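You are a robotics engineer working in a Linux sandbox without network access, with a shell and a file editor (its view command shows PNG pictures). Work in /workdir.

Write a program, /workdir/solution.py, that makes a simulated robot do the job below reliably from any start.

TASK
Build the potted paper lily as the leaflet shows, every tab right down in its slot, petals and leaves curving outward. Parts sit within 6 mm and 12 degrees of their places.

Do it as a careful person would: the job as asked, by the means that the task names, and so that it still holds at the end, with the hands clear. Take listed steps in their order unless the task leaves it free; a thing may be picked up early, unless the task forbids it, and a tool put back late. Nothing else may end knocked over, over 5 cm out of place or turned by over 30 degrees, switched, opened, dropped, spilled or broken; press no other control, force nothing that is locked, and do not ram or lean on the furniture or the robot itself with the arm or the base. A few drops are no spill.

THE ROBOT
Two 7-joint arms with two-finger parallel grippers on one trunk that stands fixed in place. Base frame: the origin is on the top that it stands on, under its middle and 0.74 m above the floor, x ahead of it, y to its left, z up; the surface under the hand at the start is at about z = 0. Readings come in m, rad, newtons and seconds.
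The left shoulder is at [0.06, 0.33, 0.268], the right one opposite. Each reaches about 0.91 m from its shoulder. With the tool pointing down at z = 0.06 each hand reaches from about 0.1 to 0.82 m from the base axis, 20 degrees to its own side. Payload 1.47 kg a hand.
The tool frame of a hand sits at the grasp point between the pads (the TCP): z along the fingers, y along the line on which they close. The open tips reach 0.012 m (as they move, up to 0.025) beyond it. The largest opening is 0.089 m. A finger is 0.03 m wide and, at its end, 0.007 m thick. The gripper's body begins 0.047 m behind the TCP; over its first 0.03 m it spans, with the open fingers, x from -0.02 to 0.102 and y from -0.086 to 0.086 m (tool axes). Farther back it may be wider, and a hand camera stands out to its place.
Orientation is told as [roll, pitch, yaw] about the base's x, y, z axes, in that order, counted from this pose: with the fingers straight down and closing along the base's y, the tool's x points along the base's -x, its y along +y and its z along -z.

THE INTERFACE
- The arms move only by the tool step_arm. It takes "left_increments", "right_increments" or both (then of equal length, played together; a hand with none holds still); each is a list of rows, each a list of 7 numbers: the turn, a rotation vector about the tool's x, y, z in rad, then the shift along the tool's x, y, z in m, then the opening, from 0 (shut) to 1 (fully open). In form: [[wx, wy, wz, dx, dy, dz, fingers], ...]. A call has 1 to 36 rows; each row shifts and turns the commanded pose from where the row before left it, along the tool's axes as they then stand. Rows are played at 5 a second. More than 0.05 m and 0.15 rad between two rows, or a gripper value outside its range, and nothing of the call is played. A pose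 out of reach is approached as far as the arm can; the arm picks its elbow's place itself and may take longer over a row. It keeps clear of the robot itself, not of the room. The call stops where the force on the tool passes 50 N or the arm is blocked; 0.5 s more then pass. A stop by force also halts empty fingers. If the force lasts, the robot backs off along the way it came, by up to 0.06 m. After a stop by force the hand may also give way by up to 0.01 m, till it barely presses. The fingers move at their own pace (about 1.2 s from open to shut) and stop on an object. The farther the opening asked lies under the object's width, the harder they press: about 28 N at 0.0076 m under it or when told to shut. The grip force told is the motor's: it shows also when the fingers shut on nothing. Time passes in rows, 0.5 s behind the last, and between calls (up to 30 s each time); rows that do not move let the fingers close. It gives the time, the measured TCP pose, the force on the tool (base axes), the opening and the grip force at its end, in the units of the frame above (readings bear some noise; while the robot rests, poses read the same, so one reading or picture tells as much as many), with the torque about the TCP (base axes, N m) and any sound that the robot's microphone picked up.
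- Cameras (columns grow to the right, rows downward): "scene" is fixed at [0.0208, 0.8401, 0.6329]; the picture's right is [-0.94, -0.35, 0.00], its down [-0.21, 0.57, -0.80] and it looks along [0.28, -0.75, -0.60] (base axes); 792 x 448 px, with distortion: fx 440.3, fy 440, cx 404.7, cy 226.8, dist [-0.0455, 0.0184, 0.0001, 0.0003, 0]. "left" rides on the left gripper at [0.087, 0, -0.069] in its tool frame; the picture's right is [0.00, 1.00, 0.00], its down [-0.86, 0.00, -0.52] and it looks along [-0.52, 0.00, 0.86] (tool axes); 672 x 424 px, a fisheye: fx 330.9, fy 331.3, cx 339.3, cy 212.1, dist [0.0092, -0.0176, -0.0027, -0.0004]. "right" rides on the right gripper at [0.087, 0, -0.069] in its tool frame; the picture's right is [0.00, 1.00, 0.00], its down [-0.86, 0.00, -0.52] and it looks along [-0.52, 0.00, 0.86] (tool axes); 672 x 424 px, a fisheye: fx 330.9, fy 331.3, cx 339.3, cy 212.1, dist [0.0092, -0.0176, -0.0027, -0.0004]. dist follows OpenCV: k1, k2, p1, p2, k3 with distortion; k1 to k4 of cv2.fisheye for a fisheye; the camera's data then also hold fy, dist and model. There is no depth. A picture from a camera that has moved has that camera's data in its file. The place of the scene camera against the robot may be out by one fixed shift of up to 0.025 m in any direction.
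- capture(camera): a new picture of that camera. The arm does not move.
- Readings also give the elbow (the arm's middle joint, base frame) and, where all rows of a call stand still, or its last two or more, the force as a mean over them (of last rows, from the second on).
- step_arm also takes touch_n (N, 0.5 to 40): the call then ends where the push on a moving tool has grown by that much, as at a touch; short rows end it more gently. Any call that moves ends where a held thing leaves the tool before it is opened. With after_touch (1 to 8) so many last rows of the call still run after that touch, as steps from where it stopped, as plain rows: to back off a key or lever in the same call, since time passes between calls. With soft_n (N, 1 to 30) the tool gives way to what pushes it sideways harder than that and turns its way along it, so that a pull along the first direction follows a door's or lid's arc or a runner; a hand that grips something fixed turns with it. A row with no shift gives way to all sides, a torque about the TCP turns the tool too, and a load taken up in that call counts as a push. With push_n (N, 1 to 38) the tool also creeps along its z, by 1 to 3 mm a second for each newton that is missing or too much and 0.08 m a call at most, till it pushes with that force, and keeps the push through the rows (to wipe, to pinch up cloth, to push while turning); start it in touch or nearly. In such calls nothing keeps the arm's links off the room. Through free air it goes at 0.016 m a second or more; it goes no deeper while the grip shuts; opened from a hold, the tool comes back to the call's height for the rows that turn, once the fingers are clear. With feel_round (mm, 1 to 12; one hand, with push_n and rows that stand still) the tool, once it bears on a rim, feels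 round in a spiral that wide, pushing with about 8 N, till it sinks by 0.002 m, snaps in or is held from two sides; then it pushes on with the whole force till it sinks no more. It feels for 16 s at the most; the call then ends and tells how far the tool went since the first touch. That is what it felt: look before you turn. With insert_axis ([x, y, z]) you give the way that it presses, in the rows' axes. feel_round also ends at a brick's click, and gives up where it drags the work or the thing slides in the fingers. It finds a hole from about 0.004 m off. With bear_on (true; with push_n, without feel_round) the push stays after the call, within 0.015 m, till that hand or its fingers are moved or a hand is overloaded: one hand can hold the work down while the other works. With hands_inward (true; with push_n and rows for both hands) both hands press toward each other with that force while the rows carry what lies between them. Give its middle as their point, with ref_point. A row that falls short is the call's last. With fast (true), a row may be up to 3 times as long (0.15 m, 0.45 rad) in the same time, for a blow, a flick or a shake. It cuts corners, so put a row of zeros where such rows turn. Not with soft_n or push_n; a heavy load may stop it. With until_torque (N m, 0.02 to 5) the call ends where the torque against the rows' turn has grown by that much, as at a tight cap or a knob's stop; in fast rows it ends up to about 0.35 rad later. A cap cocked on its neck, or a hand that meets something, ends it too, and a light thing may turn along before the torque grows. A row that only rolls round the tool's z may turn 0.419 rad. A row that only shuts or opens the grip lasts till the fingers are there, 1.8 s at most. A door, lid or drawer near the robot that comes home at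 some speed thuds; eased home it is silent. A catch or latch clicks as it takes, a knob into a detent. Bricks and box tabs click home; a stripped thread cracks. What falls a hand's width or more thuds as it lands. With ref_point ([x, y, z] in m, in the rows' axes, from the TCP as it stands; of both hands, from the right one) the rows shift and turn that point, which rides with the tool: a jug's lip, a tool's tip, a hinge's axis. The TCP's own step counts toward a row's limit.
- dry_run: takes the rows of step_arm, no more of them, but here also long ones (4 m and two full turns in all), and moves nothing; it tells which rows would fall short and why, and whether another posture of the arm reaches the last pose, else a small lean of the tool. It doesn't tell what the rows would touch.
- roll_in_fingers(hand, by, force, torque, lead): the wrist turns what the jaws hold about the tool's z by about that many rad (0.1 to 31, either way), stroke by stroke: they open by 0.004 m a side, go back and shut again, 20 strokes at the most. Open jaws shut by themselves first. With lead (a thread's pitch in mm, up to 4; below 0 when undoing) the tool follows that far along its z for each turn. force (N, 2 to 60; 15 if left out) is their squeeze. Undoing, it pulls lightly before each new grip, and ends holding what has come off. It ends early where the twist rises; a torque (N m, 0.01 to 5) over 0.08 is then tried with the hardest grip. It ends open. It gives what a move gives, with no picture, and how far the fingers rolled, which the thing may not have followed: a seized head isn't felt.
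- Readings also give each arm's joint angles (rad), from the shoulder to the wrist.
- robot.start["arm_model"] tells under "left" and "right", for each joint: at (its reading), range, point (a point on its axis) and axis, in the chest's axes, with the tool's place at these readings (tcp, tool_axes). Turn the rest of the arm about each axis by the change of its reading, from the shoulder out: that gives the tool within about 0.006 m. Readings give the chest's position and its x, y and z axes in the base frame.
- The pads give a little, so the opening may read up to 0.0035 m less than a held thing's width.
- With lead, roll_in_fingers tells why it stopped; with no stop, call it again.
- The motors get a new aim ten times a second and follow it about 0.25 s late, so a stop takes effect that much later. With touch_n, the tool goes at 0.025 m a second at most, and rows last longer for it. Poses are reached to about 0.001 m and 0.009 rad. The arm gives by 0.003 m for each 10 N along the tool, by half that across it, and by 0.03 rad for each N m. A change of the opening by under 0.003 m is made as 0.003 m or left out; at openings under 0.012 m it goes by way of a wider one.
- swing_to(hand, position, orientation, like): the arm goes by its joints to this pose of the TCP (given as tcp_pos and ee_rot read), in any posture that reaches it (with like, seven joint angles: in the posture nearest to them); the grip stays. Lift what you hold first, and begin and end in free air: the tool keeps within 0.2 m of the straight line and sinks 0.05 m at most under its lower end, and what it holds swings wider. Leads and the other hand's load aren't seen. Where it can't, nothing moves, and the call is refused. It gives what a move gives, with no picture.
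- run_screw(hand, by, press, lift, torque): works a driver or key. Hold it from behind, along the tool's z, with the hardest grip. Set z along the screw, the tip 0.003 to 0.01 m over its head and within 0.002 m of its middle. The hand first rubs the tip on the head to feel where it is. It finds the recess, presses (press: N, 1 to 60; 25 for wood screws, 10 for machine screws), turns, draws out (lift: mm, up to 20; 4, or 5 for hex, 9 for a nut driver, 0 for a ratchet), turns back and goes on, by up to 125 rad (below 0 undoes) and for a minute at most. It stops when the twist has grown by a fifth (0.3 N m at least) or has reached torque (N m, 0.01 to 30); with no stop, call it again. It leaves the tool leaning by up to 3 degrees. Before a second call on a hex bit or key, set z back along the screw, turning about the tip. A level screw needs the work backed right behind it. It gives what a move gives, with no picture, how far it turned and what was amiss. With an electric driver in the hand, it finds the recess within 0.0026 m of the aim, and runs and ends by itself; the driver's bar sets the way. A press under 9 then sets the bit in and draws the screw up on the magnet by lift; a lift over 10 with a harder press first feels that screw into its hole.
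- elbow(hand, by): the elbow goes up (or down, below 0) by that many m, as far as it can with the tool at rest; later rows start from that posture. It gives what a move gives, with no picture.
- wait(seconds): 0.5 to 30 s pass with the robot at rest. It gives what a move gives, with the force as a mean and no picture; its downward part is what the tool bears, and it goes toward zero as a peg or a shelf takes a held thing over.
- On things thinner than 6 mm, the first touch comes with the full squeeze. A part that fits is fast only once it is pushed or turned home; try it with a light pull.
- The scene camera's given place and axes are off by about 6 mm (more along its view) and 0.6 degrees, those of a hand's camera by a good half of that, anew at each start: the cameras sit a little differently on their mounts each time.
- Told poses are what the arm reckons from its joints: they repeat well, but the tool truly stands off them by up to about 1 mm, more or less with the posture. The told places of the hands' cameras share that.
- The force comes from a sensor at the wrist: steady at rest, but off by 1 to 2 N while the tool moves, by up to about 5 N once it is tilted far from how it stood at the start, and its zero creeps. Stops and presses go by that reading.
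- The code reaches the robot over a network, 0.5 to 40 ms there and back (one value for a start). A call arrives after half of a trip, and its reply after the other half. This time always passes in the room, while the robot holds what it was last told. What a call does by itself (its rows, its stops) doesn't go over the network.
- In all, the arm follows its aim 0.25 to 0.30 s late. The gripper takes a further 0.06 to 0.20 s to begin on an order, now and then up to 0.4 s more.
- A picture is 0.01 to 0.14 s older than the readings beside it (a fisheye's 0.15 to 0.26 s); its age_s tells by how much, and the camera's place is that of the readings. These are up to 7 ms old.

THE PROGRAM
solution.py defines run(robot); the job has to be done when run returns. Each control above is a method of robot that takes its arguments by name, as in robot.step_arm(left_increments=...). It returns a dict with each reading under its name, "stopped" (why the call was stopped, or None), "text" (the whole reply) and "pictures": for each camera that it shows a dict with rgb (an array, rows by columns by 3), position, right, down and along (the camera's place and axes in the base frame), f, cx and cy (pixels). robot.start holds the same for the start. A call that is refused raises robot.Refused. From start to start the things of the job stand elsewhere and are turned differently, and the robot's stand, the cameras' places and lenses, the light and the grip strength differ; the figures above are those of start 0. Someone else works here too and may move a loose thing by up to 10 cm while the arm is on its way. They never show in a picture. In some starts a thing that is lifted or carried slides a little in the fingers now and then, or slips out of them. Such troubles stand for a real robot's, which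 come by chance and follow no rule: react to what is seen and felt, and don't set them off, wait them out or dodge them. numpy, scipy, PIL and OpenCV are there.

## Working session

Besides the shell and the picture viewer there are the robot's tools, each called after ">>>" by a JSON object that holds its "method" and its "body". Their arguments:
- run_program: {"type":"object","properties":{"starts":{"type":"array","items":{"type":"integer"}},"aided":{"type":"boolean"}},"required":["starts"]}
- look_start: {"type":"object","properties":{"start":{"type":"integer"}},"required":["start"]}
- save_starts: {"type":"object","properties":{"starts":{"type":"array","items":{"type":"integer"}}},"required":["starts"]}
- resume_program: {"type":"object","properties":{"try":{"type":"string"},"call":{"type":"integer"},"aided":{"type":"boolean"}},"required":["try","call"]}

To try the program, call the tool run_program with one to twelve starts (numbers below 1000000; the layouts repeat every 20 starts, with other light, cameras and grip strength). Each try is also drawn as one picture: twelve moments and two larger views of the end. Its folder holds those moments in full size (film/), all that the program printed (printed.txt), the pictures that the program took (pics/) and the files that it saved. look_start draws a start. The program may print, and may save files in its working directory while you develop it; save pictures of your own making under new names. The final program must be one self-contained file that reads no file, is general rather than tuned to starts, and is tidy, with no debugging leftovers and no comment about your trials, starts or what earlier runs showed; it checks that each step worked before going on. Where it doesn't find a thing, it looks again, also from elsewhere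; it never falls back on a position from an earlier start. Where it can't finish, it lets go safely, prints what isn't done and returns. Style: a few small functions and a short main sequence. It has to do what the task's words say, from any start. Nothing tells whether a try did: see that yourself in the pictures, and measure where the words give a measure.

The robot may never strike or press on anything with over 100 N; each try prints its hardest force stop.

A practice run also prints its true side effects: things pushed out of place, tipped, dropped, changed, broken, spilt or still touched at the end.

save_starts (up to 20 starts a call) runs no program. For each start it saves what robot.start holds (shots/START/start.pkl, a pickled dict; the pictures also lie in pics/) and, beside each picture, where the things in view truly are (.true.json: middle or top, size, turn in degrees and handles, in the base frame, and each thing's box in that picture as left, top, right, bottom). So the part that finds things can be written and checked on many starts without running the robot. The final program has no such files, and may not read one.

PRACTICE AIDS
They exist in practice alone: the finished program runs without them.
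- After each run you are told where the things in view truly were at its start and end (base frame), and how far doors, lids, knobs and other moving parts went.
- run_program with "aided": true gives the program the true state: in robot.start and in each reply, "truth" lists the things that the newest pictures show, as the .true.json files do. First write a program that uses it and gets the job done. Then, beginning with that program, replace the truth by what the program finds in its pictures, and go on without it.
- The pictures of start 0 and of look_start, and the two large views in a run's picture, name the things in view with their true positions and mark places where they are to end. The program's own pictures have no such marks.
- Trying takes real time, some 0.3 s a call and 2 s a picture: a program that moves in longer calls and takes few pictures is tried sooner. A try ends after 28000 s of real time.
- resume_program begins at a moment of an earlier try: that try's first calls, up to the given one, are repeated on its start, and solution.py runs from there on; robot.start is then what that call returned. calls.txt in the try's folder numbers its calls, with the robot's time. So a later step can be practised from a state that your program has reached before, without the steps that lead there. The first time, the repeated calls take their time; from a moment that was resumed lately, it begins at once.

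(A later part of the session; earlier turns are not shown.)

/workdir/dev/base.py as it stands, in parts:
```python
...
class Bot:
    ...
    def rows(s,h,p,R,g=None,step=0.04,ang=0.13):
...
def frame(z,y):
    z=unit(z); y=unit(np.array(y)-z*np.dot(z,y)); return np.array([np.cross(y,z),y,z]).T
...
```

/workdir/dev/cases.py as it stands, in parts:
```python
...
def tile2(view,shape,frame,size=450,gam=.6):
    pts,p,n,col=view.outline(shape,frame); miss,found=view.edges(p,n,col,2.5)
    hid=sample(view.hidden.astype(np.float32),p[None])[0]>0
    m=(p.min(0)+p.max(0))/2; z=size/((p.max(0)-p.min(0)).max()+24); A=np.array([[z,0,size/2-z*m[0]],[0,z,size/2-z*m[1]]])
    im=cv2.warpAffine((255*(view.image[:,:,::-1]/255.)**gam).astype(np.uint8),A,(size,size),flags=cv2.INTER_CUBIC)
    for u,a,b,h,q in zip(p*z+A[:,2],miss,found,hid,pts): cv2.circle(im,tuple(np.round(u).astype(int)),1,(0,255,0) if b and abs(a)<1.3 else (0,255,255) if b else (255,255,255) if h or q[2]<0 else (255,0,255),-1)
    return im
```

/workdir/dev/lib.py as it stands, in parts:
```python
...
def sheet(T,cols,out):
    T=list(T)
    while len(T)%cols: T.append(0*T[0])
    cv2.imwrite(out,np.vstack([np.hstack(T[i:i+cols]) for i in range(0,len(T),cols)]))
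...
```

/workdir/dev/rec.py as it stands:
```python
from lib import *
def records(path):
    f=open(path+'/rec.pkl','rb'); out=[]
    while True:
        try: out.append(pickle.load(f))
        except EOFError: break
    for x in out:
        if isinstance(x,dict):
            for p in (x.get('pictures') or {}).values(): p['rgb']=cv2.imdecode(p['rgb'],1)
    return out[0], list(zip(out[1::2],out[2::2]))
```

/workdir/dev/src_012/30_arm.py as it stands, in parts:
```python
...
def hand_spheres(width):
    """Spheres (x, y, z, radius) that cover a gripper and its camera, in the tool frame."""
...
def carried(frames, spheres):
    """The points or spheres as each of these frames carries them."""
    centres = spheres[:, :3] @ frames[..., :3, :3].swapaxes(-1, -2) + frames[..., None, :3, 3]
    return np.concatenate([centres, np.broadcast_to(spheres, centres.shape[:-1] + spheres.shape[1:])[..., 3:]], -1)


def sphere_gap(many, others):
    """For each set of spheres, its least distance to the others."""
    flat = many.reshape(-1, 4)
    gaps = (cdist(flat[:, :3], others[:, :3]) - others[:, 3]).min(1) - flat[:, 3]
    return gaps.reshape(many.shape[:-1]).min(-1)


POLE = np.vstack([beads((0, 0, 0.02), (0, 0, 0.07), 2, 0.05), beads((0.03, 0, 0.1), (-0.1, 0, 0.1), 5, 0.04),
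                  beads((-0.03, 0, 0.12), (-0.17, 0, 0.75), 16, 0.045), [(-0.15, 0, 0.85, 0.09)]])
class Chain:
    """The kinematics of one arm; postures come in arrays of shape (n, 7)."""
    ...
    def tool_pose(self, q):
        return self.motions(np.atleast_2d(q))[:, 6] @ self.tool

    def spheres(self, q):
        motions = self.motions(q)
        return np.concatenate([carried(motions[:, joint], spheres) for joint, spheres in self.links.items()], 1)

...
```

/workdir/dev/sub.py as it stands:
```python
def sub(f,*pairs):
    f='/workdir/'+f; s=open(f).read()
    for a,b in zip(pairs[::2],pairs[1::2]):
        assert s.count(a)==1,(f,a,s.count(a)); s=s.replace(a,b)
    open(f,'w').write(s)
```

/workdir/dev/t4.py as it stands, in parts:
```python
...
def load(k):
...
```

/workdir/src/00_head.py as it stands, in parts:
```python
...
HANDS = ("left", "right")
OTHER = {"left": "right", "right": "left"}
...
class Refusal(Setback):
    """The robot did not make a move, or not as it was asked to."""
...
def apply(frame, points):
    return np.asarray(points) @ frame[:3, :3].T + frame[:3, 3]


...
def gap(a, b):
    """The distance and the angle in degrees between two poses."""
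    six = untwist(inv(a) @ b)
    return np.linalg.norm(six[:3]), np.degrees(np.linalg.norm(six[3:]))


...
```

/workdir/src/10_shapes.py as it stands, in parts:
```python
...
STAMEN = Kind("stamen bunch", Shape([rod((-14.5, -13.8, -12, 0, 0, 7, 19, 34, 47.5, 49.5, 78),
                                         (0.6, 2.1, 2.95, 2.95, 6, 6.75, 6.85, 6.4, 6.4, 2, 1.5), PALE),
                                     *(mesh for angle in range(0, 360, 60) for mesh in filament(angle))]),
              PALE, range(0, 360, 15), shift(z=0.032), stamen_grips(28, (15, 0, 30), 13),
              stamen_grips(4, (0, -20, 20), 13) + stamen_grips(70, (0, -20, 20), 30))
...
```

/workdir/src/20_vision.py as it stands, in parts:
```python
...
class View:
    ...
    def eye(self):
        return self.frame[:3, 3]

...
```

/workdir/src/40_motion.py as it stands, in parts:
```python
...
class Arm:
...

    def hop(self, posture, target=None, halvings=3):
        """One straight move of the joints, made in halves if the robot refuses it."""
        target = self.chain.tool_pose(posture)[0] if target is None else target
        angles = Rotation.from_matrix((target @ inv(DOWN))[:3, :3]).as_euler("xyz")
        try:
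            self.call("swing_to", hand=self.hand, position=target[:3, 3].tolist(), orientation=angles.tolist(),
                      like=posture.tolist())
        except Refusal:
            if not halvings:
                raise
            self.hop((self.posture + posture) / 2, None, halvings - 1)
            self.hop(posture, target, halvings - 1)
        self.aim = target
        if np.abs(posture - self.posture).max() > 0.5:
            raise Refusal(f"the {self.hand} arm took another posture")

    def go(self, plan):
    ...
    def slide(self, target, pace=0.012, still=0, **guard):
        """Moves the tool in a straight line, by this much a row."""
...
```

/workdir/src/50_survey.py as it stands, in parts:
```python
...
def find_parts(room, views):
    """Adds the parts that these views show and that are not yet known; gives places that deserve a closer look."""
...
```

>>> {"method": "run_program", "body": {"starts": [18,1,2,4], "aided": true}}

```text
start 18: the program ran to its end; ended at 772 s after 495 calls; force stops 0; side effects: none; picture: runs/017_start18/film.png
truly, at the start (base frame, m): leaf spray middle [0.41, -0.416, 0.035], turned -90.0 degrees; stamen bunch middle [0.427, -0.153, 0.019], turned 112.0 degrees; lily petal middle [0.157, -0.082, 0.008], turned -101.0 degrees; lily petal middle [0.3, 0.005, 0.048], turned 0.0 degrees; lily petal middle [0.216, 0.212, 0.008], turned -80.0 degrees; lily petal middle [0.3, -0.385, 0.048], turned 0.0 degrees; lily petal middle [0.3, -0.455, 0.048], turned 0.0 degrees; lily petal middle [0.148, -0.489, 0.008], turned -28.0 degrees; lily pot middle [0.315, -0.225, 0.065], turned -90.0 degrees; lily project board middle [0.36, -0.225, 0.012], turned -90.0 degrees; lily leaflet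 middle [0.636, -0.315, 0.133], turned -92.0 degrees
truly, at the end (base frame, m): leaf spray middle [0.315, -0.303, 0.076], turned -90.0 degrees; stamen bunch middle [0.315, -0.225, 0.157], turned -30.0 degrees; lily petal middle [0.264, -0.254, 0.145], turned -150.0 degrees; lily petal middle [0.315, -0.166, 0.145], turned 90.0 degrees; lily petal middle [0.366, -0.196, 0.145], turned 30.0 degrees; lily petal middle [0.315, -0.283, 0.145], turned -90.0 degrees; lily petal middle [0.366, -0.254, 0.145], turned -30.0 degrees; lily petal middle [0.264, -0.196, 0.145], turned 150.0 degrees
The lily is built.
real 755 calls 495

start 1: the program ran to its end; ended at 775 s after 513 calls; force stops 0; side effects: none; picture: runs/017_start1/film.png
truly, at the start (base frame, m): leaf spray middle [0.41, -0.316, 0.035], turned -90.0 degrees; stamen bunch middle [0.506, -0.054, 0.017], turned 173.0 degrees; lily petal middle [0.3, 0.035, 0.048], turned 0.0 degrees; lily petal middle [0.3, 0.105, 0.048], turned 0.0 degrees; lily petal middle [0.3, 0.175, 0.048], turned 0.0 degrees; lily petal middle [0.3, -0.285, 0.048], turned 0.0 degrees; lily petal middle [0.3, -0.355, 0.048], turned 0.0 degrees; lily petal middle [0.174, -0.443, 0.008], turned -43.0 degrees; lily pot middle [0.315, -0.125, 0.065], turned -90.0 degrees; lily project board middle [0.36, -0.125, 0.012], turned -90.0 degrees; lily leaflet middle [0.64, -0.144, 0.133], turned -90.0 degrees
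truly, at the end (base frame, m): leaf spray middle [0.315, -0.203, 0.076], turned -90.0 degrees; stamen bunch middle [0.316, -0.125, 0.157], turned 136.0 degrees; lily petal middle [0.315, -0.184, 0.145], turned -90.0 degrees; lily petal middle [0.264, -0.095, 0.145], turned 150.0 degrees; lily petal middle [0.315, -0.066, 0.145], turned 90.0 degrees; lily petal middle [0.264, -0.154, 0.145], turned -150.0 degrees; lily petal middle [0.366, -0.154, 0.145], turned -30.0 degrees; lily petal middle [0.366, -0.096, 0.145], turned 30.0 degrees
petal at 300 degrees: the petal has to be laid elsewhere
The lily is built.
real 753 calls 513

start 2: the program ran to its end; ended at 1328 s after 848 calls; force stops 0; side effects: none; picture: runs/017_start2/film.png
truly, at the start (base frame, m): leaf spray middle [0.36, -0.266, 0.035], turned -90.0 degrees; stamen bunch middle [0.321, 0.12, 0.019], turned 95.0 degrees; lily petal middle [0.25, 0.085, 0.048], turned 0.0 degrees; lily petal middle [0.01, 0.169, 0.008], turned -37.0 degrees; lily petal middle [0.235, 0.321, 0.01], turned 83.0 degrees; lily petal middle [0.25, -0.235, 0.048], turned 0.0 degrees; lily petal middle [0.25, -0.305, 0.048], turned 0.0 degrees; lily petal middle [0.25, -0.375, 0.048], turned 0.0 degrees; lily pot middle [0.265, -0.075, 0.065], turned -90.0 degrees; lily leaflet middle [0.594, -0.045, 0.133], turned -91.0 degrees; lily project board middle [0.31, -0.075, 0.012], turned -90.0 degrees
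truly, at the end (base frame, m): leaf spray middle [0.265, -0.153, 0.076], turned -90.0 degrees; stamen bunch middle [0.266, -0.075, 0.157], turned -135.0 degrees; lily petal middle [0.266, -0.133, 0.145], turned -90.0 degrees; lily petal middle [0.214, -0.104, 0.145], turned -150.0 degrees; lily petal middle [0.214, -0.046, 0.145], turned 150.0 degrees; lily petal middle [0.265, -0.016, 0.145], turned 90.0 degrees; lily petal middle [0.316, -0.046, 0.145], turned 30.0 degrees; lily petal middle [0.316, -0.104, 0.145], turned -30.0 degrees
stamen bunch: the right hand cannot get at the stamen bunch
stamen bunch: the right hand cannot get at the stamen bunch
stamen bunch: the stamen bunch has to be laid elsewhere
petal at 120 degrees: the petal is not where it should be
petal at 180 degrees: the petal has to be laid elsewhere
petal at 300 degrees: the petal has to be laid elsewhere
The lily is built.
real 1211 calls 848

start 4: the program ran to its end; ended at 1065 s after 771 calls; force stops 0; side effects: none; picture: runs/017_start4/film.png
truly, at the start (base frame, m): leaf spray middle [0.36, -0.266, 0.035], turned -90.0 degrees; stamen bunch middle [0.367, 0.039, 0.019], turned 26.0 degrees; lily petal middle [0.25, 0.085, 0.048], turned 0.0 degrees; lily petal middle [0.25, 0.155, 0.048], turned 0.0 degrees; lily petal middle [0.091, 0.198, 0.008], turned -6.0 degrees; lily petal middle [0.145, -0.227, 0.017], turned -2.0 degrees; lily petal middle [0.25, -0.305, 0.048], turned 0.0 degrees; lily petal middle [0.255, -0.452, 0.018], turned 80.0 degrees; lily pot middle [0.265, -0.075, 0.065], turned -90.0 degrees; lily project board middle [0.31, -0.075, 0.012], turned -90.0 degrees; lily leaflet middle [0.581, -0.064, 0.133], turned -89.0 degrees
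truly, at the end (base frame, m): leaf spray middle [0.265, -0.153, 0.076], turned -90.0 degrees; stamen bunch middle [0.265, -0.075, 0.157], turned -135.0 degrees; lily petal middle [0.265, -0.133, 0.145], turned -90.0 degrees; lily petal middle [0.316, -0.104, 0.145], turned -30.0 degrees; lily petal middle [0.091, 0.198, 0.008], turned -6.0 degrees; lily petal middle [0.145, -0.227, 0.017], turned -2.0 degrees; lily petal middle [0.214, -0.046, 0.145], turned 150.0 degrees; lily petal middle [0.316, -0.045, 0.145], turned 30.0 degrees
petal at 240 degrees: the left arm is refused every way
petal at 180 degrees: the right arm is refused every way
petal at 180 degrees: the left arm is refused every way
petal at 180 degrees: the right arm is refused every way
petal at 180 degrees: the right arm is refused every way
petal at 180 degrees: the right arm is refused every way
petal at 180 degrees: the right arm is refused every way
Giving up: too many tries
Not done: petal at 180 degrees, petal at 300 degrees
real 988 calls 771
```

```bash
cd /workdir; for k in 18 1 2 4; do echo "== $k refused $(grep -c REFUSED runs/017_start$k/log.txt) lowered $(grep -c lowered runs/017_start$k/log.txt)"; done; grep -n "SETBACK\|chosen\|surveyed\|laid" runs/017_start4/log.txt | cut -c1-200 | tail -32; grep -n -B2 -A14 -m1 REFUSED runs/017_start4/log.txt | cut -c1-170
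```

```text
== 18 refused 1 lowered 8
== 1 refused 4 lowered 8
== 2 refused 19 lowered 13
== 4 refused 116 lowered 10
35:surveyed 8 st[373  43  19] le[ 359 -252   52] pe[ 268 -465   19] pe[241  84  67] pe[241 154  67] pe[ 132 -243   17] pe[ 240 -304   67] pe[ 79 183  13]
36:chosen leaf spray [ 0.359 -0.252  0.052] set left pick left final
91:chosen stamen bunch [0.373 0.043 0.019] set left pick left final
174:chosen petal at 0 degrees [0.241 0.084 0.067] set right pick right final
225:chosen petal at 120 degrees [ 0.268 -0.465  0.019] set left pick right passing
294:chosen petal at 240 degrees [ 0.132 -0.243  0.017] set right pick left passing
319:!! SETBACK the left arm is refused every way
336:surveyed 8 pe[ 240 -305   67] pe[241 155  66] pe[ 79 183  13] pe[ 133 -243   19]
337:chosen petal at 240 degrees [ 0.24  -0.305  0.067] set left pick left final
390:chosen petal at 60 degrees [0.241 0.155 0.066] set right pick right final
441:chosen petal at 180 degrees [ 0.133 -0.243  0.019] set left pick right passing
478:!! SETBACK the right arm is refused every way
496:surveyed 8 pe[ 79 183  13] pe[ 132 -243   17]
497:chosen petal at 180 degrees [ 0.132 -0.243  0.017] set right pick left passing
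523:!! SETBACK the left arm is refused every way
540:surveyed 8 pe[ 79 183  12] pe[ 133 -243   18]
541:chosen petal at 180 degrees [ 0.133 -0.243  0.018] set left pick right passing
579:!! SETBACK the right arm is refused every way
596:surveyed 8 pe[ 79 183  12] pe[ 133 -243   19]
597:chosen petal at 180 degrees [ 0.133 -0.243  0.019] set left pick right passing
635:!! SETBACK the right arm is refused every way
653:surveyed 8 pe[ 78 182  12] pe[ 132 -243   18]
654:chosen petal at 180 degrees [ 0.132 -0.243  0.018] set left pick right passing
692:!! SETBACK the right arm is refused every way
715:surveyed 8 pe[ 79 183  13] pe[ 133 -243   18]
716:chosen petal at 180 degrees [ 0.133 -0.243  0.018] set left pick right passing
754:!! SETBACK the right arm is refused every way
771:surveyed 8 pe[ 79 183  13] pe[ 133 -243   18]
772:!! SETBACK too many tries
295-287 451.7 step_ l [329.8 -83.6 229. ] q [ 0.67  0.48  0.18  1.44  0.3   1.71 -1.11] F [-0.22, -0.19, -0.27] w 0.018 0.1   
296-288 455.0 swing l [ 179.9 -135.6  290.9] q [ 0.63  0.03  0.77  1.84 -0.17  1.31 -2.49] F [0.3, -0.1, -0.1] w 0.018 0.0 dq 0.050  
297:289 swing_to REFUSED left [ 0.76  0.4   0.75  2.09 -0.67  0.79 -2.63]
298-290 456.0 swing l [ 188.5 -165.2  190.9] q [ 0.68  0.22  0.77  1.96 -0.43  1.06 -2.55] F [-0.2, 0.0, -0.5] w 0.018 0.1 dq 0.015  
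299-291 swing_to REFUSED left [ 0.76  0.4   0.75  2.09 -0.67  0.79 -2.63]
300-292 swing_to REFUSED left [ 0.72  0.31  0.76  2.02 -0.55  0.92 -2.59]
301-293 456.9 swing l [ 183.  -170.5  166.1] q [ 0.7   0.27  0.77  1.98 -0.49  1.   -2.57] F [-0.3, 0.0, -0.1] w 0.018 0.1 dq 0.009  
302-294 swing_to REFUSED left [ 0.72  0.31  0.76  2.02 -0.55  0.92 -2.59]
303-295 swing_to REFUSED left [ 0.69  0.22  0.81  2.18 -0.61  0.79 -2.71]
304-296 458.0 swing l [ 167.6 -166.7  148. ] q [ 0.69  0.25  0.79  2.08 -0.55  0.89 -2.64] F [0.1, -0.3, 0.0] w 0.018 0.1 dq 0.002  
305-297 swing_to REFUSED left [ 0.69  0.22  0.81  2.18 -0.61  0.79 -2.71]
306-298 swing_to REFUSED left [ 0.69  0.24  0.8   2.13 -0.58  0.84 -2.68]
307-299 swing_to REFUSED left [ 0.69  0.24  0.79  2.1  -0.56  0.87 -2.66]
308-300 swing_to REFUSED left [ 0.69  0.3   0.86  2.13 -0.57  0.92 -2.58]
309-301 swing_to REFUSED left [ 0.69  0.28  0.82  2.11 -0.56  0.9  -2.61]
310-302 swing_to REFUSED left [ 0.69  0.26  0.81  2.09 -0.55  0.9  -2.63]
311-303 458.9 swing l [ 162.4 -164.8  144. ] q [ 0.7   0.26  0.79  2.08 -0.55  0.9  -2.63] F [-0.1, -0.2, -0.2] w 0.018 0.0 dq 0.009  
```

```bash
cd /workdir/dev && export OMP_NUM_THREADS=1 && cat > t25.py <<'E'
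from lib import *
import re
np.set_printoptions(precision=2,suppress=True,linewidth=220)
def recs(path):
    f=open(path+'/rec.pkl','rb'); out=[]
    while True:
        try: out.append(pickle.load(f))
        except EOFError: break
    return out[0], list(zip(out[1::2],out[2::2]))
d='../runs/'+sys.argv[1]; lo,hi=int(sys.argv[2]),int(sys.argv[3])
s,R=recs(d); rd=dict(s); C={h:Chain(s,h) for h in HANDS}
pot=[t for t in s['truth'] if 'pot' in t['name']][0]['centre']
for i,((name,kw),r) in enumerate(R):
    bad=isinstance(r,str)
    if name=='swing_to' and lo<=i+1<=hi:
        h=kw['hand']; c=C[h]; o=C[OTHER[h]]; q=np.array(kw['like'])[None]; qo=np.array(rd[OTHER[h]+'_joint angles'])[None]
        T=c.tool_pose(q); L=c.spheres(q)[0]; H=carried(T,hand_spheres(rd[h+'_width']))[0]; S=np.vstack([L,H])
        ob=np.vstack([o.spheres(qo)[0],carried(o.tool_pose(qo),hand_spheres(.05))[0]])
        fl=np.array([[*pot[:2],.17,.03]]+[[pot[0]+.06*np.cos(a),pot[1]+.06*np.sin(a),.17,.02] for a in np.radians([-90,30,150])])
        g=lambda A,B:int(1000*sphere_gap(A[None],B)[0])
        print(i+1,'REF' if bad else 'ok ',h[0],(T[0,:3,3]*1000).round(),T[0,:3,2],'pole L/H',g(L,POLE),g(H,POLE),'ocol',g(L,o.column),g(H,o.column),'own',g(S[8:],c.column),'oarm',g(S,ob),'flower',g(L,fl),g(H,fl),'low',int(1000*(S[:,2]-S[:,3]).min()),'load' if rd[h+'_grasp_force']>2 else '')
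    if not bad: rd.update(r)
E
python3 t25.py 017_start4 288 310; sed -n 441,470p ../runs/017_start4/log.txt | cut -d' ' -f1 | tr '\n' ' '; python3 t25.py 017_start4 415 440
```

```text
288 ok  l [ 180. -136.  291.] [ 0.14  0.05 -0.99] pole L/H 130 131 ocol 264 156 own 258 oarm 77 flower 281 96 low 212 
289 REF l [ 146. -178.   90.] [ 0.2  -0.06 -0.98] pole L/H 82 72 ocol 97 65 own 251 oarm 18 flower 124 60 low 61 
290 ok  l [ 188. -165.  192.] [ 0.22  0.02 -0.98] pole L/H 120 137 ocol 169 101 own 256 oarm 40 flower 195 41 low 162 
291 REF l [ 146. -178.   90.] [ 0.2  -0.06 -0.98] pole L/H 82 72 ocol 97 65 own 251 oarm 18 flower 124 60 low 61 
292 REF l [ 174. -175.  140.] [ 0.22 -0.02 -0.98] pole L/H 104 107 ocol 127 83 own 254 oarm 26 flower 161 36 low 111 
293 ok  l [ 183. -171.  166.] [ 0.22  0.   -0.98] pole L/H 113 125 ocol 147 90 own 255 oarm 35 flower 176 39 low 136 
294 REF l [ 174. -175.  140.] [ 0.22 -0.02 -0.98] pole L/H 104 107 ocol 127 83 own 254 oarm 26 flower 161 36 low 111 
295 REF l [ 148. -159.  130.] [ 0.26 -0.09 -0.96] pole L/H 64 83 ocol 135 86 own 255 oarm 32 flower 156 54 low 100 
296 ok  l [ 167. -166.  148.] [ 0.25 -0.04 -0.97] pole L/H 89 104 ocol 138 91 own 255 oarm 32 flower 171 43 low 118 
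297 REF l [ 148. -159.  130.] [ 0.26 -0.09 -0.96] pole L/H 64 83 ocol 135 86 own 255 oarm 32 flower 156 54 low 100 
298 REF l [ 158. -163.  139.] [ 0.26 -0.06 -0.96] pole L/H 76 94 ocol 135 88 own 255 oarm 30 flower 164 49 low 109 
299 REF l [ 163. -165.  144.] [ 0.25 -0.05 -0.97] pole L/H 83 99 ocol 136 90 own 255 oarm 31 flower 168 45 low 114 
300 REF l [ 127. -144.  113.] [ 0.21  0.03 -0.98] pole L/H 60 58 ocol 118 82 own 254 oarm 33 flower 152 73 low 84 
301 REF l [ 147. -156.  130.] [ 0.23 -0.   -0.97] pole L/H 75 81 ocol 126 86 own 254 oarm 30 flower 161 56 low 100 
302 REF l [ 157. -162.  139.] [ 0.24 -0.02 -0.97] pole L/H 82 93 ocol 131 88 own 255 oarm 30 flower 167 48 low 109 
303 ok  l [ 162. -164.  144.] [ 0.24 -0.03 -0.97] pole L/H 86 99 ocol 134 90 own 255 oarm 31 flower 169 45 low 114 
304 REF l [ 157. -162.  139.] [ 0.24 -0.02 -0.97] pole L/H 82 93 ocol 131 88 own 255 oarm 30 flower 167 48 low 109 
305 ok  l [ 185. -157.  148.] [ 0.25 -0.01 -0.97] pole L/H 101 107 ocol 145 103 own 255 oarm 46 flower 161 26 low 119 
306 REF l [  95. -191.   86.] [ 0.18 -0.09 -0.98] pole L/H 53 60 ocol 84 39 own 250 oarm 7 flower 138 92 low 57 
307 REF l [ 143. -177.  118.] [ 0.22 -0.05 -0.97] pole L/H 78 82 ocol 110 67 own 253 oarm 16 flower 151 63 low 88 
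308 ok  l [ 165. -167.  133.] [ 0.24 -0.03 -0.97] pole L/H 89 95 ocol 127 87 own 254 oarm 29 flower 160 41 low 103 
309 REF l [ 143. -177.  118.] [ 0.22 -0.05 -0.97] pole L/H 78 82 ocol 110 67 own 253 oarm 16 flower 151 63 low 88 
310 REF l [ 154. -172.  126.] [ 0.23 -0.04 -0.97] pole L/H 84 89 ocol 118 77 own 254 oarm 22 flower 156 52 low 96 
chosen 429 430 431 432 434 435 437 438  439 440 441 442 443 444 445 446 447 448 449 450 451 452 453 454 455 456 457 458 425 ok  r [ 323. -117.  325.] [ 0.04 -0.01 -1.  ] pole L/H 201 265 ocol 506 406 own 256 oarm 333 flower 214 114 low 212 
426 ok  r [319. -85. 237.] [-0.45  0.11 -0.89] pole L/H 200 252 ocol 502 375 own 259 oarm 308 flower 211 22 low 201 
430 ok  r [ 143. -168.  294.] [-0.06 -0.25 -0.96] pole L/H 149 164 ocol 445 349 own 119 oarm 284 flower 223 125 low 212 
431 ok  r [ 104. -169.  109.] [-0.06 -0.35 -0.93] pole L/H 95 49 ocol 341 314 own 88 oarm 277 flower 110 61 low 80 
432 ok  r [ 114. -171.   83.] [-0.06 -0.35 -0.93] pole L/H 99 49 ocol 336 317 own 88 oarm 275 flower 85 60 low 53 
440 ok  r [ 109. -141.  199.] [-0.06 -0.35 -0.94] pole L/H 95 104 ocol 349 288 own 117 oarm 241 flower 180 77 low 169 
```

```bash
cd /workdir/dev && export OMP_NUM_THREADS=1 && python3 t25.py 017_start4 440 470;  sed -n 443,480p ../runs/017_start4/log.txt | cut -c1-150 | head -22
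```

```text
440 ok  r [ 109. -141.  199.] [-0.06 -0.35 -0.94] pole L/H 95 104 ocol 349 288 own 117 oarm 241 flower 180 77 low 169 
441 ok  r [240. -90. 315.] [ 0.11 -0.32 -0.94] pole L/H 147 218 ocol 398 314 own 236 oarm 214 flower 202 88 low 212 
442 ok  r [403.  64. 534.] [ 0.96  0.16 -0.22] pole L/H 132 263 ocol 405 405 own 252 oarm 176 flower 193 324 low 212 
443 ok  r [258. 188. 457.] [ 0.5   0.8  -0.34] pole L/H 109 192 ocol 362 264 own 251 oarm 90 flower 185 287 low 212 
444 ok  r [169. -62. 335.] [ 0.04 -0.05 -1.  ] pole L/H 85 158 ocol 406 301 own 237 oarm 199 flower 179 122 low 212 
445 ok  r [ 149. -100.  202.] [-0.02 -0.04 -1.  ] pole L/H 88 114 ocol 352 280 own 163 oarm 223 flower 182 43 low 176 
446 REF r [ 108. -193.   83.] [-0.01 -0.11 -0.99] pole L/H 105 71 ocol 363 351 own 48 oarm 301 flower 100 73 low 56 
447 ok  r [ 131. -139.  139.] [-0.02 -0.06 -1.  ] pole L/H 94 95 ocol 348 304 own 106 oarm 261 flower 145 48 low 113 
448 REF r [ 108. -193.   83.] [-0.01 -0.11 -0.99] pole L/H 105 71 ocol 363 351 own 48 oarm 301 flower 100 73 low 56 
449 ok  r [ 120. -164.  110.] [-0.02 -0.08 -1.  ] pole L/H 96 77 ocol 354 326 own 77 oarm 288 flower 119 52 low 83 
450 REF r [ 108. -193.   83.] [-0.01 -0.11 -0.99] pole L/H 105 71 ocol 363 351 own 48 oarm 301 flower 100 73 low 56 
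451 ok  r [ 114. -179.   96.] [-0.01 -0.09 -1.  ] pole L/H 98 72 ocol 360 338 own 63 oarm 296 flower 109 61 low 69 
452 REF r [ 108. -193.   83.] [-0.01 -0.11 -0.99] pole L/H 105 71 ocol 363 351 own 48 oarm 301 flower 100 73 low 56 
453 REF r [ 111. -184.  101.] [-0.01 -0.1  -0.99] pole L/H 94 75 ocol 364 342 own 58 oarm 300 flower 115 65 low 74 
454 REF r [ 112. -181.   98.] [-0.01 -0.1  -1.  ] pole L/H 93 73 ocol 363 340 own 60 oarm 299 flower 112 63 low 71 
455 REF r [ 113. -180.   97.] [-0.01 -0.1  -1.  ] pole L/H 93 72 ocol 362 339 own 61 oarm 299 flower 110 62 low 70 
456 REF r [ 113. -180.   96.] [-0.01 -0.09 -1.  ] pole L/H 93 72 ocol 362 339 own 62 oarm 298 flower 110 62 low 69 
457 REF r [ 120. -180.  111.] [-0.01 -0.09 -1.  ] pole L/H 96 84 ocol 369 340 own 64 oarm 304 flower 121 56 low 84 
458 REF r [ 117. -179.  103.] [-0.01 -0.09 -1.  ] pole L/H 94 77 ocol 365 339 own 63 oarm 301 flower 116 58 low 76 
459 REF r [ 115. -179.  100.] [-0.01 -0.09 -1.  ] pole L/H 93 74 ocol 363 339 own 63 oarm 299 flower 112 60 low 73 
460 REF r [ 114. -179.   98.] [-0.01 -0.09 -1.  ] pole L/H 93 73 ocol 362 339 own 63 oarm 299 flower 111 61 low 71 
461 REF r [ 115. -174.  112.] [-0.01 -0.09 -1.  ] pole L/H 93 78 ocol 362 334 own 67 oarm 296 flower 123 59 low 85 
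462 REF r [ 114. -176.  104.] [-0.01 -0.09 -1.  ] pole L/H 93 74 ocol 361 336 own 65 oarm 297 flower 116 60 low 77 
463 REF r [ 114. -178.  100.] [-0.01 -0.09 -1.  ] pole L/H 92 73 ocol 361 337 own 64 oarm 297 flower 112 61 low 73 
464 ok  r [ 113. -178.   98.] [-0.01 -0.09 -1.  ] pole L/H 92 72 ocol 362 338 own 63 oarm 298 flower 111 61 low 71 
465 REF r [ 114. -178.  100.] [-0.01 -0.09 -1.  ] pole L/H 92 73 ocol 361 337 own 64 oarm 297 flower 112 61 low 73 
466 ok  r [ 224. -107.  256.] [ 0.03  0.02 -1.  ] pole L/H 86 200 ocol 436 331 own 202 oarm 263 flower 178 38 low 212 
467 ok  r [ 524. -123.  504.] [ 0.95  0.24 -0.22] pole L/H 123 404 ocol 510 542 own 254 oarm 344 flower 179 314 low 212 
468 ok  r [ 477. -576.  599.] [ 0.56 -0.78 -0.27] pole L/H 164 575 ocol 509 841 own 256 oarm 381 flower 180 509 low 212 
469 ok  r [ 240. -620.  380.] [ 0. -0. -1.] pole L/H 179 559 ocol 508 838 own 256 oarm 415 flower 182 445 low 212 
470 ok  l [274. 326. 316.] [-0.45  0.26 -0.86] pole L/H 114 372 ocol 512 583 own 152 oarm 363 flower 292 331 low 212 
430 663.4 swing r [ 142.5 -168.1  293.5] q [ 0.79 -0.85  0.25  2.48  0.08  1.74 -0.62] F [-0.9, 0.3, 0.3] w 0.018 0.0 dq 0.004  
431 664.9 swing r [ 103.7 -169.9  108.8] q [ 1.07 -0.62  0.29  2.91  0.13  1.21 -0.31] F [-0.7, 0.7, 0.6] w 0.018 0.1 dq 0.007  
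432 665.8 swing r [ 114.1 -170.8   83. ] q [ 1.04 -0.53  0.29  2.94  0.11  1.08 -0.32] F [-1.0, 0.2, 0.2] w 0.018 0.0 dq 0.010  
434 capture right
435 668.0 step_ r [ 144.9 -168.6   93.4] q [ 0.96 -0.51  0.24  2.89  0.03  1.09 -0.39] F [-0.8, 0.1, 0.5] w 0.018 0.0   
437 capture right
438 670.3 step_ r [ 113.8 -171.2   82.7] q [ 1.04 -0.54  0.29  2.94  0.11  1.08 -0.32] F [-0.6, 0.1, -0.1] w 0.018 0.1   
   refit 34 close_in petal [0.76 0.84] [0.76 0.85] [0.77 0.81] truth [-1.4 -2.4 -1.6 -0.3] moved [-2.1 -4.8  3.6] [-0.   2.6  2. ] 
439 672.4 step_ r [ 113.7 -171.3   82.6] q [ 1.04 -0.54  0.29  2.94  0.11  1.08 -0.32] F [-0.74, 0.17, -0.26] w 0.018 0.1   
440 675.9 swing r [ 109.5 -141.   198.4] q [ 1.04 -0.66  0.27  2.65  0.1   1.49 -0.32] F [-1.1, -0.5, -0.2] w 0.018 0.0 dq 0.004  
441 677.5 swing r [240.3 -89.7 314.5] q [ 0.25 -0.58  0.67  2.2   0.04  1.58 -0.69] F [-0.4, 0.0, 0.2] w 0.018 0.1 dq 0.023  
442 679.4 swing r [403.6  64.2 534. ] q [ 0.   -0.6   0.82  2.1  -0.85  0.54  0.23] F [-0.6, -0.6, -1.0] w 0.018 0.1 dq 0.007  
443 681.4 swing r [258.2 187.6 457.1] q [-0.24 -0.62  0.96  2.   -1.75 -0.51  1.17] F [-0.4, -1.0, -0.8] w 0.018 0.2 dq 0.006  
444 683.3 swing r [168.7 -61.9 333.9] q [-0.52 -0.67  1.09  1.91 -2.62 -1.57  2.05] F [-1.5, -0.1, 0.0] w 0.018 0.0 dq 0.041  
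445 684.7 swing r [ 149.4 -100.2  201.5] q [-0.36 -0.69  1.09  2.38 -2.52 -1.24  1.93] F [-0.5, -0.2, 0.0] w 0.018 0.1 dq 0.027  
446 swing_to REFUSED right [-0.17 -0.67  1.09  2.84 -2.45 -0.88  1.87]
447 685.8 swing r [ 130.3 -139.1  138.9] q [-0.28 -0.71  1.09  2.62 -2.46 -1.08  1.87] F [-0.6, -0.2, 0.1] w 0.018 0.0 dq 0.031  
448 swing_to REFUSED right [-0.17 -0.67  1.09  2.84 -2.45 -0.88  1.87]
449 686.7 swing r [ 119.3 -164.   109.4] q [-0.24 -0.72  1.09  2.74 -2.44 -0.99  1.83] F [-0.7, 0.2, -0.2] w 0.018 0.0 dq 0.038  
450 swing_to REFUSED right [-0.17 -0.67  1.09  2.84 -2.45 -0.88  1.87]
451 687.5 swing r [ 113.3 -178.8   95.4] q [-0.22 -0.72  1.1   2.79 -2.42 -0.95  1.82] F [-0.7, -0.2, 0.1] w 0.018 0.1 dq 0.030  
452 swing_to REFUSED right [-0.17 -0.67  1.09  2.84 -2.45 -0.88  1.87]
```

```bash
cd /workdir && grep "SETBACK\|chosen\|surveyed\|laid\|grasped\|refit.*close_in\|lowered False\|seat .*False" runs/017_start2/log.txt | cut -c1-190
```

```text
surveyed 8 st[321 127  21] le[ 360 -252   51] pe[ 240 -235   65] pe[240  84  66] pe[ 240 -304   65] pe[250 310  18] pe[ 241 -375   66] pe[ 18 143  29]
chosen leaf spray [ 0.36  -0.252  0.051] set right pick right final
   refit 0 close_in leaf spray [0.95 0.97] truth [ 0.8 -1.2 -0.6 -2.1] moved [ 1.7  1.1 -2.4] [ 0.5 -2.5  0.2] 
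   grasped right leaf spray at [54.  0. 12.] w 0.0724
chosen stamen bunch [0.321 0.127 0.021] set right pick right final
   refit 5 close_in stamen bunch [0.85 0.87] [0.86 0.86] [0.83 0.87] truth [ 1.4 -0.  -1.   0.5] moved [ 0.7 -1.7 -0.8] [ 0.1  0.4 -3.1] 
!! SETBACK the right hand cannot get at the stamen bunch
!! SETBACK the left arm is refused every way
surveyed 8 st[320 127  21] pe[261  85  74] pe[ 241 -235   66] pe[ 241 -305   66] pe[249 310  17] pe[ 241 -375   66] pe[-10 162  14]
chosen stamen bunch [0.32  0.127 0.021] set right pick right final
   refit 7 close_in stamen bunch [0.82 0.81] [0.82 0.81] [0.82 0.81] truth [1.  0.7 0.  0.1] moved [-1.8 -1.   0.7] [ 0.7  0.1 -1.8] 
!! SETBACK the right hand cannot get at the stamen bunch
surveyed 8 st[320 127  20] pe[262  85  74] pe[ 242 -305   65] pe[ 241 -235   65] pe[250 310  17] pe[ 241 -375   65] pe[240  85  66]
chosen stamen bunch [0.32  0.127 0.02 ] set left pick right others
   refit 9 close_in stamen bunch [0.86 0.84] [0.87 0.83] [0.86 0.83] truth [ 0.8  0.4 -0.7  0.5] moved [-0.2 -0.9  0.2] [-1.   2.7 -3.7] 
   grasped right stamen bunch at [ 2.  1. 70.] w 0.0297
!! SETBACK the stamen bunch has to be laid elsewhere
   laid stamen bunch [ 0.413 -0.028  0.032]
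surveyed 8 st[411 -26  20] pe[240  85  66] pe[ 241 -235   66] pe[ 241 -305   66] pe[249 310  17] pe[ 241 -375   66] pe[ 497 -142   74]
chosen stamen bunch [ 0.411 -0.026  0.02 ] set left pick left final
   refit 11 close_in stamen bunch [0.82 0.87] [0.82 0.88] truth [-1.3 -1.1 -1.2  0.6] moved [ 1.4 -0.1 -1.8] [ 0.3 -0.2 -4.6] 
   grasped left stamen bunch at [ 2. -1. 28.] w 0.0132
chosen petal at 0 degrees [0.24  0.085 0.066] set right pick right final
   refit 16 close_in petal [0.98 0.93] truth [ 0.8  0.7 -0.1 -2.2] moved [ 2.1  1.3 -2. ] [ 0.7 -1.8  0.2] 
   grasped right petal at [38.  0. 51.] w 0.034
   lowered False [ 0.5 -0.4 11.9]
   lowered False [ 0.1 -0.5 11.8]
   lowered False [ 0.2 -0.4 11.9]
chosen petal at 120 degrees [ 0.497 -0.142  0.074] set left pick right passing
!! SETBACK the petal is not where it should be
   refit 21 close_in petal [0.48 0.25] [0.28 0.42] [0.39 0.42] truth [224.8   8.6 -63.2 118.6] moved [0. 0. 0.] [ 0. -0. -0.] FAIL
surveyed 8 pe[ 241 -235   64] pe[ 242 -306   65] pe[ 241 -375   66] pe[249 310  17] pe[ 502 -148   82]
chosen petal at 120 degrees [ 0.242 -0.306  0.065] set left pick left final
   refit 23 close_in petal [0.96 0.94] truth [-1.5  0.   0.1  0.8] moved [-2.4  1.6  0. ] [ 1.1 -0.  -0.1] 
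   grasped left petal at [36.  0. 51.] w 0.034
chosen petal at 240 degrees [0.249 0.31  0.017] set right pick left passing
   refit 28 close_in petal [0.91 0.92] truth [-0.1 -1.1 -0.  -0. ] moved [-0.4  0.2  0.8] [-0.1  0.1 -0.3] 
   grasped left petal at [-0.  2. -2.] w 0.0057
   refit 30 close_in petal [0.94 0.95] truth [ 0.4  1.1 -0.6  0.3] moved [ 1.6  1.6 -1.8] [ 3.2 -0.6 11.9] 
   refit 32 close_in petal [0.98 0.97] truth [ 0.   0.8 -0.   0.7] moved [0.3 0.  0.1] [-0.2 -1.1 -0.1] 
   grasped right petal at [36.  0. 51.] w 0.0348
   lowered False [ 0.6 -0.2 12.2]
   lowered False [ 0.4 -0.5 12.3]
chosen petal at 60 degrees [ 0.241 -0.375  0.066] set right pick right final
   refit 37 close_in petal [0.98 0.93] truth [ 0.  -0.  -0.5  0.9] moved [ 0.6  0.9 -1. ] [ 0.7 -0.9  0. ] 
   grasped right petal at [36.  0. 51.] w 0.034
chosen petal at 180 degrees [ 0.241 -0.235  0.064] set left pick right others
   refit 42 close_in petal [0.81 0.93] truth [0.6 0.6 0.4 0.4] moved [ 0.7 -0.6  1.8] [-0.9 -0.5  0.2] 
   grasped right petal at [46.  5. 63.] w 0.0084
!! SETBACK the petal has to be laid elsewhere
   laid petal [ 0.381 -0.028  0.032]
surveyed 8 pe[380 -31  12] pe[ -9 159  13]
chosen petal at 180 degrees [ 0.38  -0.031  0.012] set left pick right passing
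   refit 44 close_in petal [0.24 0.35] [0.89 0.89] truth [ 0.9 -0.7  0.6  0.9] moved [-1.6 30.5 16.6] [67.4 -1.   4. ] 
   refit 46 close_in petal [0.87 0.89] truth [ 0.7 -0.2  0.2  1. ] moved [0.5 1.1 0.2] [-0.1 -0.1 -1.1] 
   grasped right petal at [ 0. -2. -2.] w 0.0057
   refit 48 close_in petal [0.92 0.87] truth [ 0.3 -0.5 -0.6 -0.4] moved [-0.1 -0.9 -0.8] [ 1.1 -0.1  0.3] 
   grasped left petal at [36.  0. 51.] w 0.0348
chosen petal at 300 degrees [-0.009  0.159  0.013] set left pick left others
   refit 53 close_in petal [0.85 0.94] truth [-1.2  0.2  0.6 -1.3] moved [ 3.1  7.9 -4.4] [ 5.1 -5.7 -4. ] 
   grasped left petal at [46.  1. 63.] w 0.0076
!! SETBACK the petal has to be laid elsewhere
   laid petal [ 0.155 -0.066  0.032]
surveyed 8 pe[157 -67  19]
chosen petal at 300 degrees [ 0.157 -0.067  0.019] set left pick right passing
   refit 55 close_in petal [0.81 0.85] [0.82 0.87] [0.81 0.86] truth [ 1.5  0.5 -1.3 -0.4] moved [2.2 1.9 0. ] [ 3.6 -0.5 -1.8] 
   grasped right petal at [ 5.  1. 29.] w 0.0043
   refit 57 close_in petal [0.97 0.93] truth [ 0.4 -1.6  0.5 -0.7] moved [-6.4  2.1  3.5] [ 4.6  5.2 10.6] 
   grasped left petal at [38.  0. 51.] w 0.0348
```

```bash
cd /workdir/dev && export OMP_NUM_THREADS=1 && python3 - <<'E'
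from sub import sub
sub('src/40_motion.py',
'''        """One straight move of the joints, made in halves if the robot refuses it."""''',
'''        """One straight move of the joints. If the robot refuses it, it is made in halves, and at last in rows."""''',
"target=None, halvings=3","target=None, halvings=2",
'''            if not halvings:
                raise
            self.hop((self.posture + posture) / 2, None, halvings - 1)
            self.hop(posture, target, halvings - 1)
        self.aim = target
        if np.abs(posture - self.posture).max() > 0.5:
            raise Refusal(f"the {self.hand} arm took another posture")
''','''            if halvings:
                self.hop((self.posture + posture) / 2, None, halvings - 1)
                self.hop(posture, target, halvings - 1)
            else:
                self.slide(target, touch_n=10)
        self.aim = target
        if np.abs(posture - self.posture).max() > 0.5 or gap(self.tool, target)[0] > 0.01:
            self.aim = self.tool
            raise Refusal(f"the {self.hand} arm went astray")
''')
E
cat > t26.py <<'E'
from t4 import *
import lib
def bench(k):
    room,views,parts,truth,arms=load(k); out=[]
    if k==3: parts=[p for p in parts if p.kind is not STAMEN]
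    high=[v for v in views if v.eye[2]>.38][:4]; H=[v.hidden.copy() for v in views]
    for name,V in (('all',views),('high',high),('high',high)):
        for v,h in zip(views,H): v.hidden=h.copy()
        room.parts=[]; t=time.time(); un=find_parts(room,V); bad=[]; hit=set()
        for p in room.parts:
            ref=[q for q in parts if q.kind is p.kind]
            if not ref: continue
            q=min(ref,key=lambda q:np.linalg.norm(q.middle-p.middle)); d=np.linalg.norm(q.middle-p.middle)*1000
            a=gap(p.frame,q.frame)[1] if p.kind is not STAMEN else np.degrees(np.arccos(min(1,p.frame[:3,2]@q.frame[:3,2])))
            if d<30: hit.add(id(q))
            if d>7 or a>15: bad.append((p.kind.name[:2],(p.middle*1000).round().astype(int).tolist(),round(d),round(a)))
        miss=[(q.kind.name[:2],(q.middle*1000).round().astype(int).tolist()) for q in parts if id(q) not in hit]
        if bad or miss: print(k,name,len(V),'bad',bad,'miss',miss,'unclear',len(un),'t',round(time.time()-t),flush=True)
for k in map(int,sys.argv[1:]): bench(k)
E
time (python3 t26.py 0 1 2 3 4 5 6 7 8 9 > /tmp/a.txt 2>&1 & python3 t26.py 10 11 12 13 14 15 16 17 18 19 > /tmp/b.txt 2>&1; wait); cat /tmp/a.txt /tmp/b.txt | cut -c1-220
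```

```text
2 all 10 bad [('pe', [11, 146, 28], 9, 2)] miss [] unclear 0 t 16
2 high 4 bad [] miss [('pe', [4, 149, 24])] unclear 1 t 11
2 high 4 bad [] miss [('pe', [4, 149, 24])] unclear 1 t 10
9 all 10 bad [('pe', [-11, 277, 81], 253, 141)] miss [('pe', [240, 375, 67])] unclear 0 t 13
10 all 10 bad [('pe', [291, -135, 66], 28, 171)] miss [] unclear 0 t 14
10 high 4 bad [('pe', [291, -135, 67], 28, 171)] miss [] unclear 0 t 9
10 high 4 bad [('pe', [291, -135, 67], 28, 171)] miss [] unclear 0 t 8
12 high 4 bad [('pe', [548, 68, 73], 263, 121)] miss [('pe', [173, 243, 17])] unclear 0 t 8
14 high 4 bad [('pe', [471, 392, 5], 14, 40)] miss [] unclear 0 t 7
real	5m33.774s
user	10m26.255s
sys	0m21.551s
```

```bash
cd /workdir/dev && export OMP_NUM_THREADS=1 && cat > t27.py <<'E'
from t4 import *
from cases import tile2
import lib
T=[]; _r=recognise
def rec(shape,views,place,like=None):
    f,sh=_r(shape,views,place,like)
    if np.linalg.norm(apply(f,shape.middle)[:2]-W)<.05:
        print(len(views),place,sh,apply(f,shape.middle),f[2,:3])
        if len(T)<4*N[0]+8:
            for v in views:
                try: T.append(tile2(v,shape,f,220))
                except Exception: T.append(np.zeros((220,220,3),np.uint8))
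            T.extend([np.zeros((220,220,3),np.uint8)]*(4-len(views)))
    return f,sh
lib.recognise=rec; N=[0]
for k,hi,W in ((2,1,(.0,.155)),(9,0,(-.01,.277)),(10,1,(.29,-.135)),(12,1,(.548,.068)),(14,1,(.471,.392))):
    room,views,parts,truth,arms=load(k); print(k); N[0]=len(T)//4
    find_parts(room,[v for v in views if v.eye[2]>.38][:4] if hi else views)
sheet(T,8,'../view/a.png')
E
python3 t27.py
```

```text
2
9
2 [-0.023  0.306  0.077] [0.513 0.329] [-0.01   0.276  0.081] [-0.03   0.949 -0.314]
2 [-0.023  0.306  0.077] [0.526 0.36 ] [-0.01   0.277  0.082] [ 0.024  0.922 -0.387]
10
4 [ 0.295 -0.135  0.076] [0.974 0.875 0.878 0.677] [ 0.291 -0.135  0.067] [-0.073 -0.002  0.997]
12
2 [0.52  0.048 0.081] [0.37  0.396] [0.545 0.058 0.076] [-0.675 -0.191 -0.713]
2 [0.52  0.048 0.081] [0.463 0.323] [0.542 0.046 0.086] [ 0.7   -0.556 -0.448]
14
1 [0.47  0.388 0.023] [0.803] [0.471 0.392 0.006] [-0.635  0.71   0.304]
1 [0.47  0.388 0.023] [0.871] [0.467 0.392 0.01 ] [-0.662  0.692  0.286]
```

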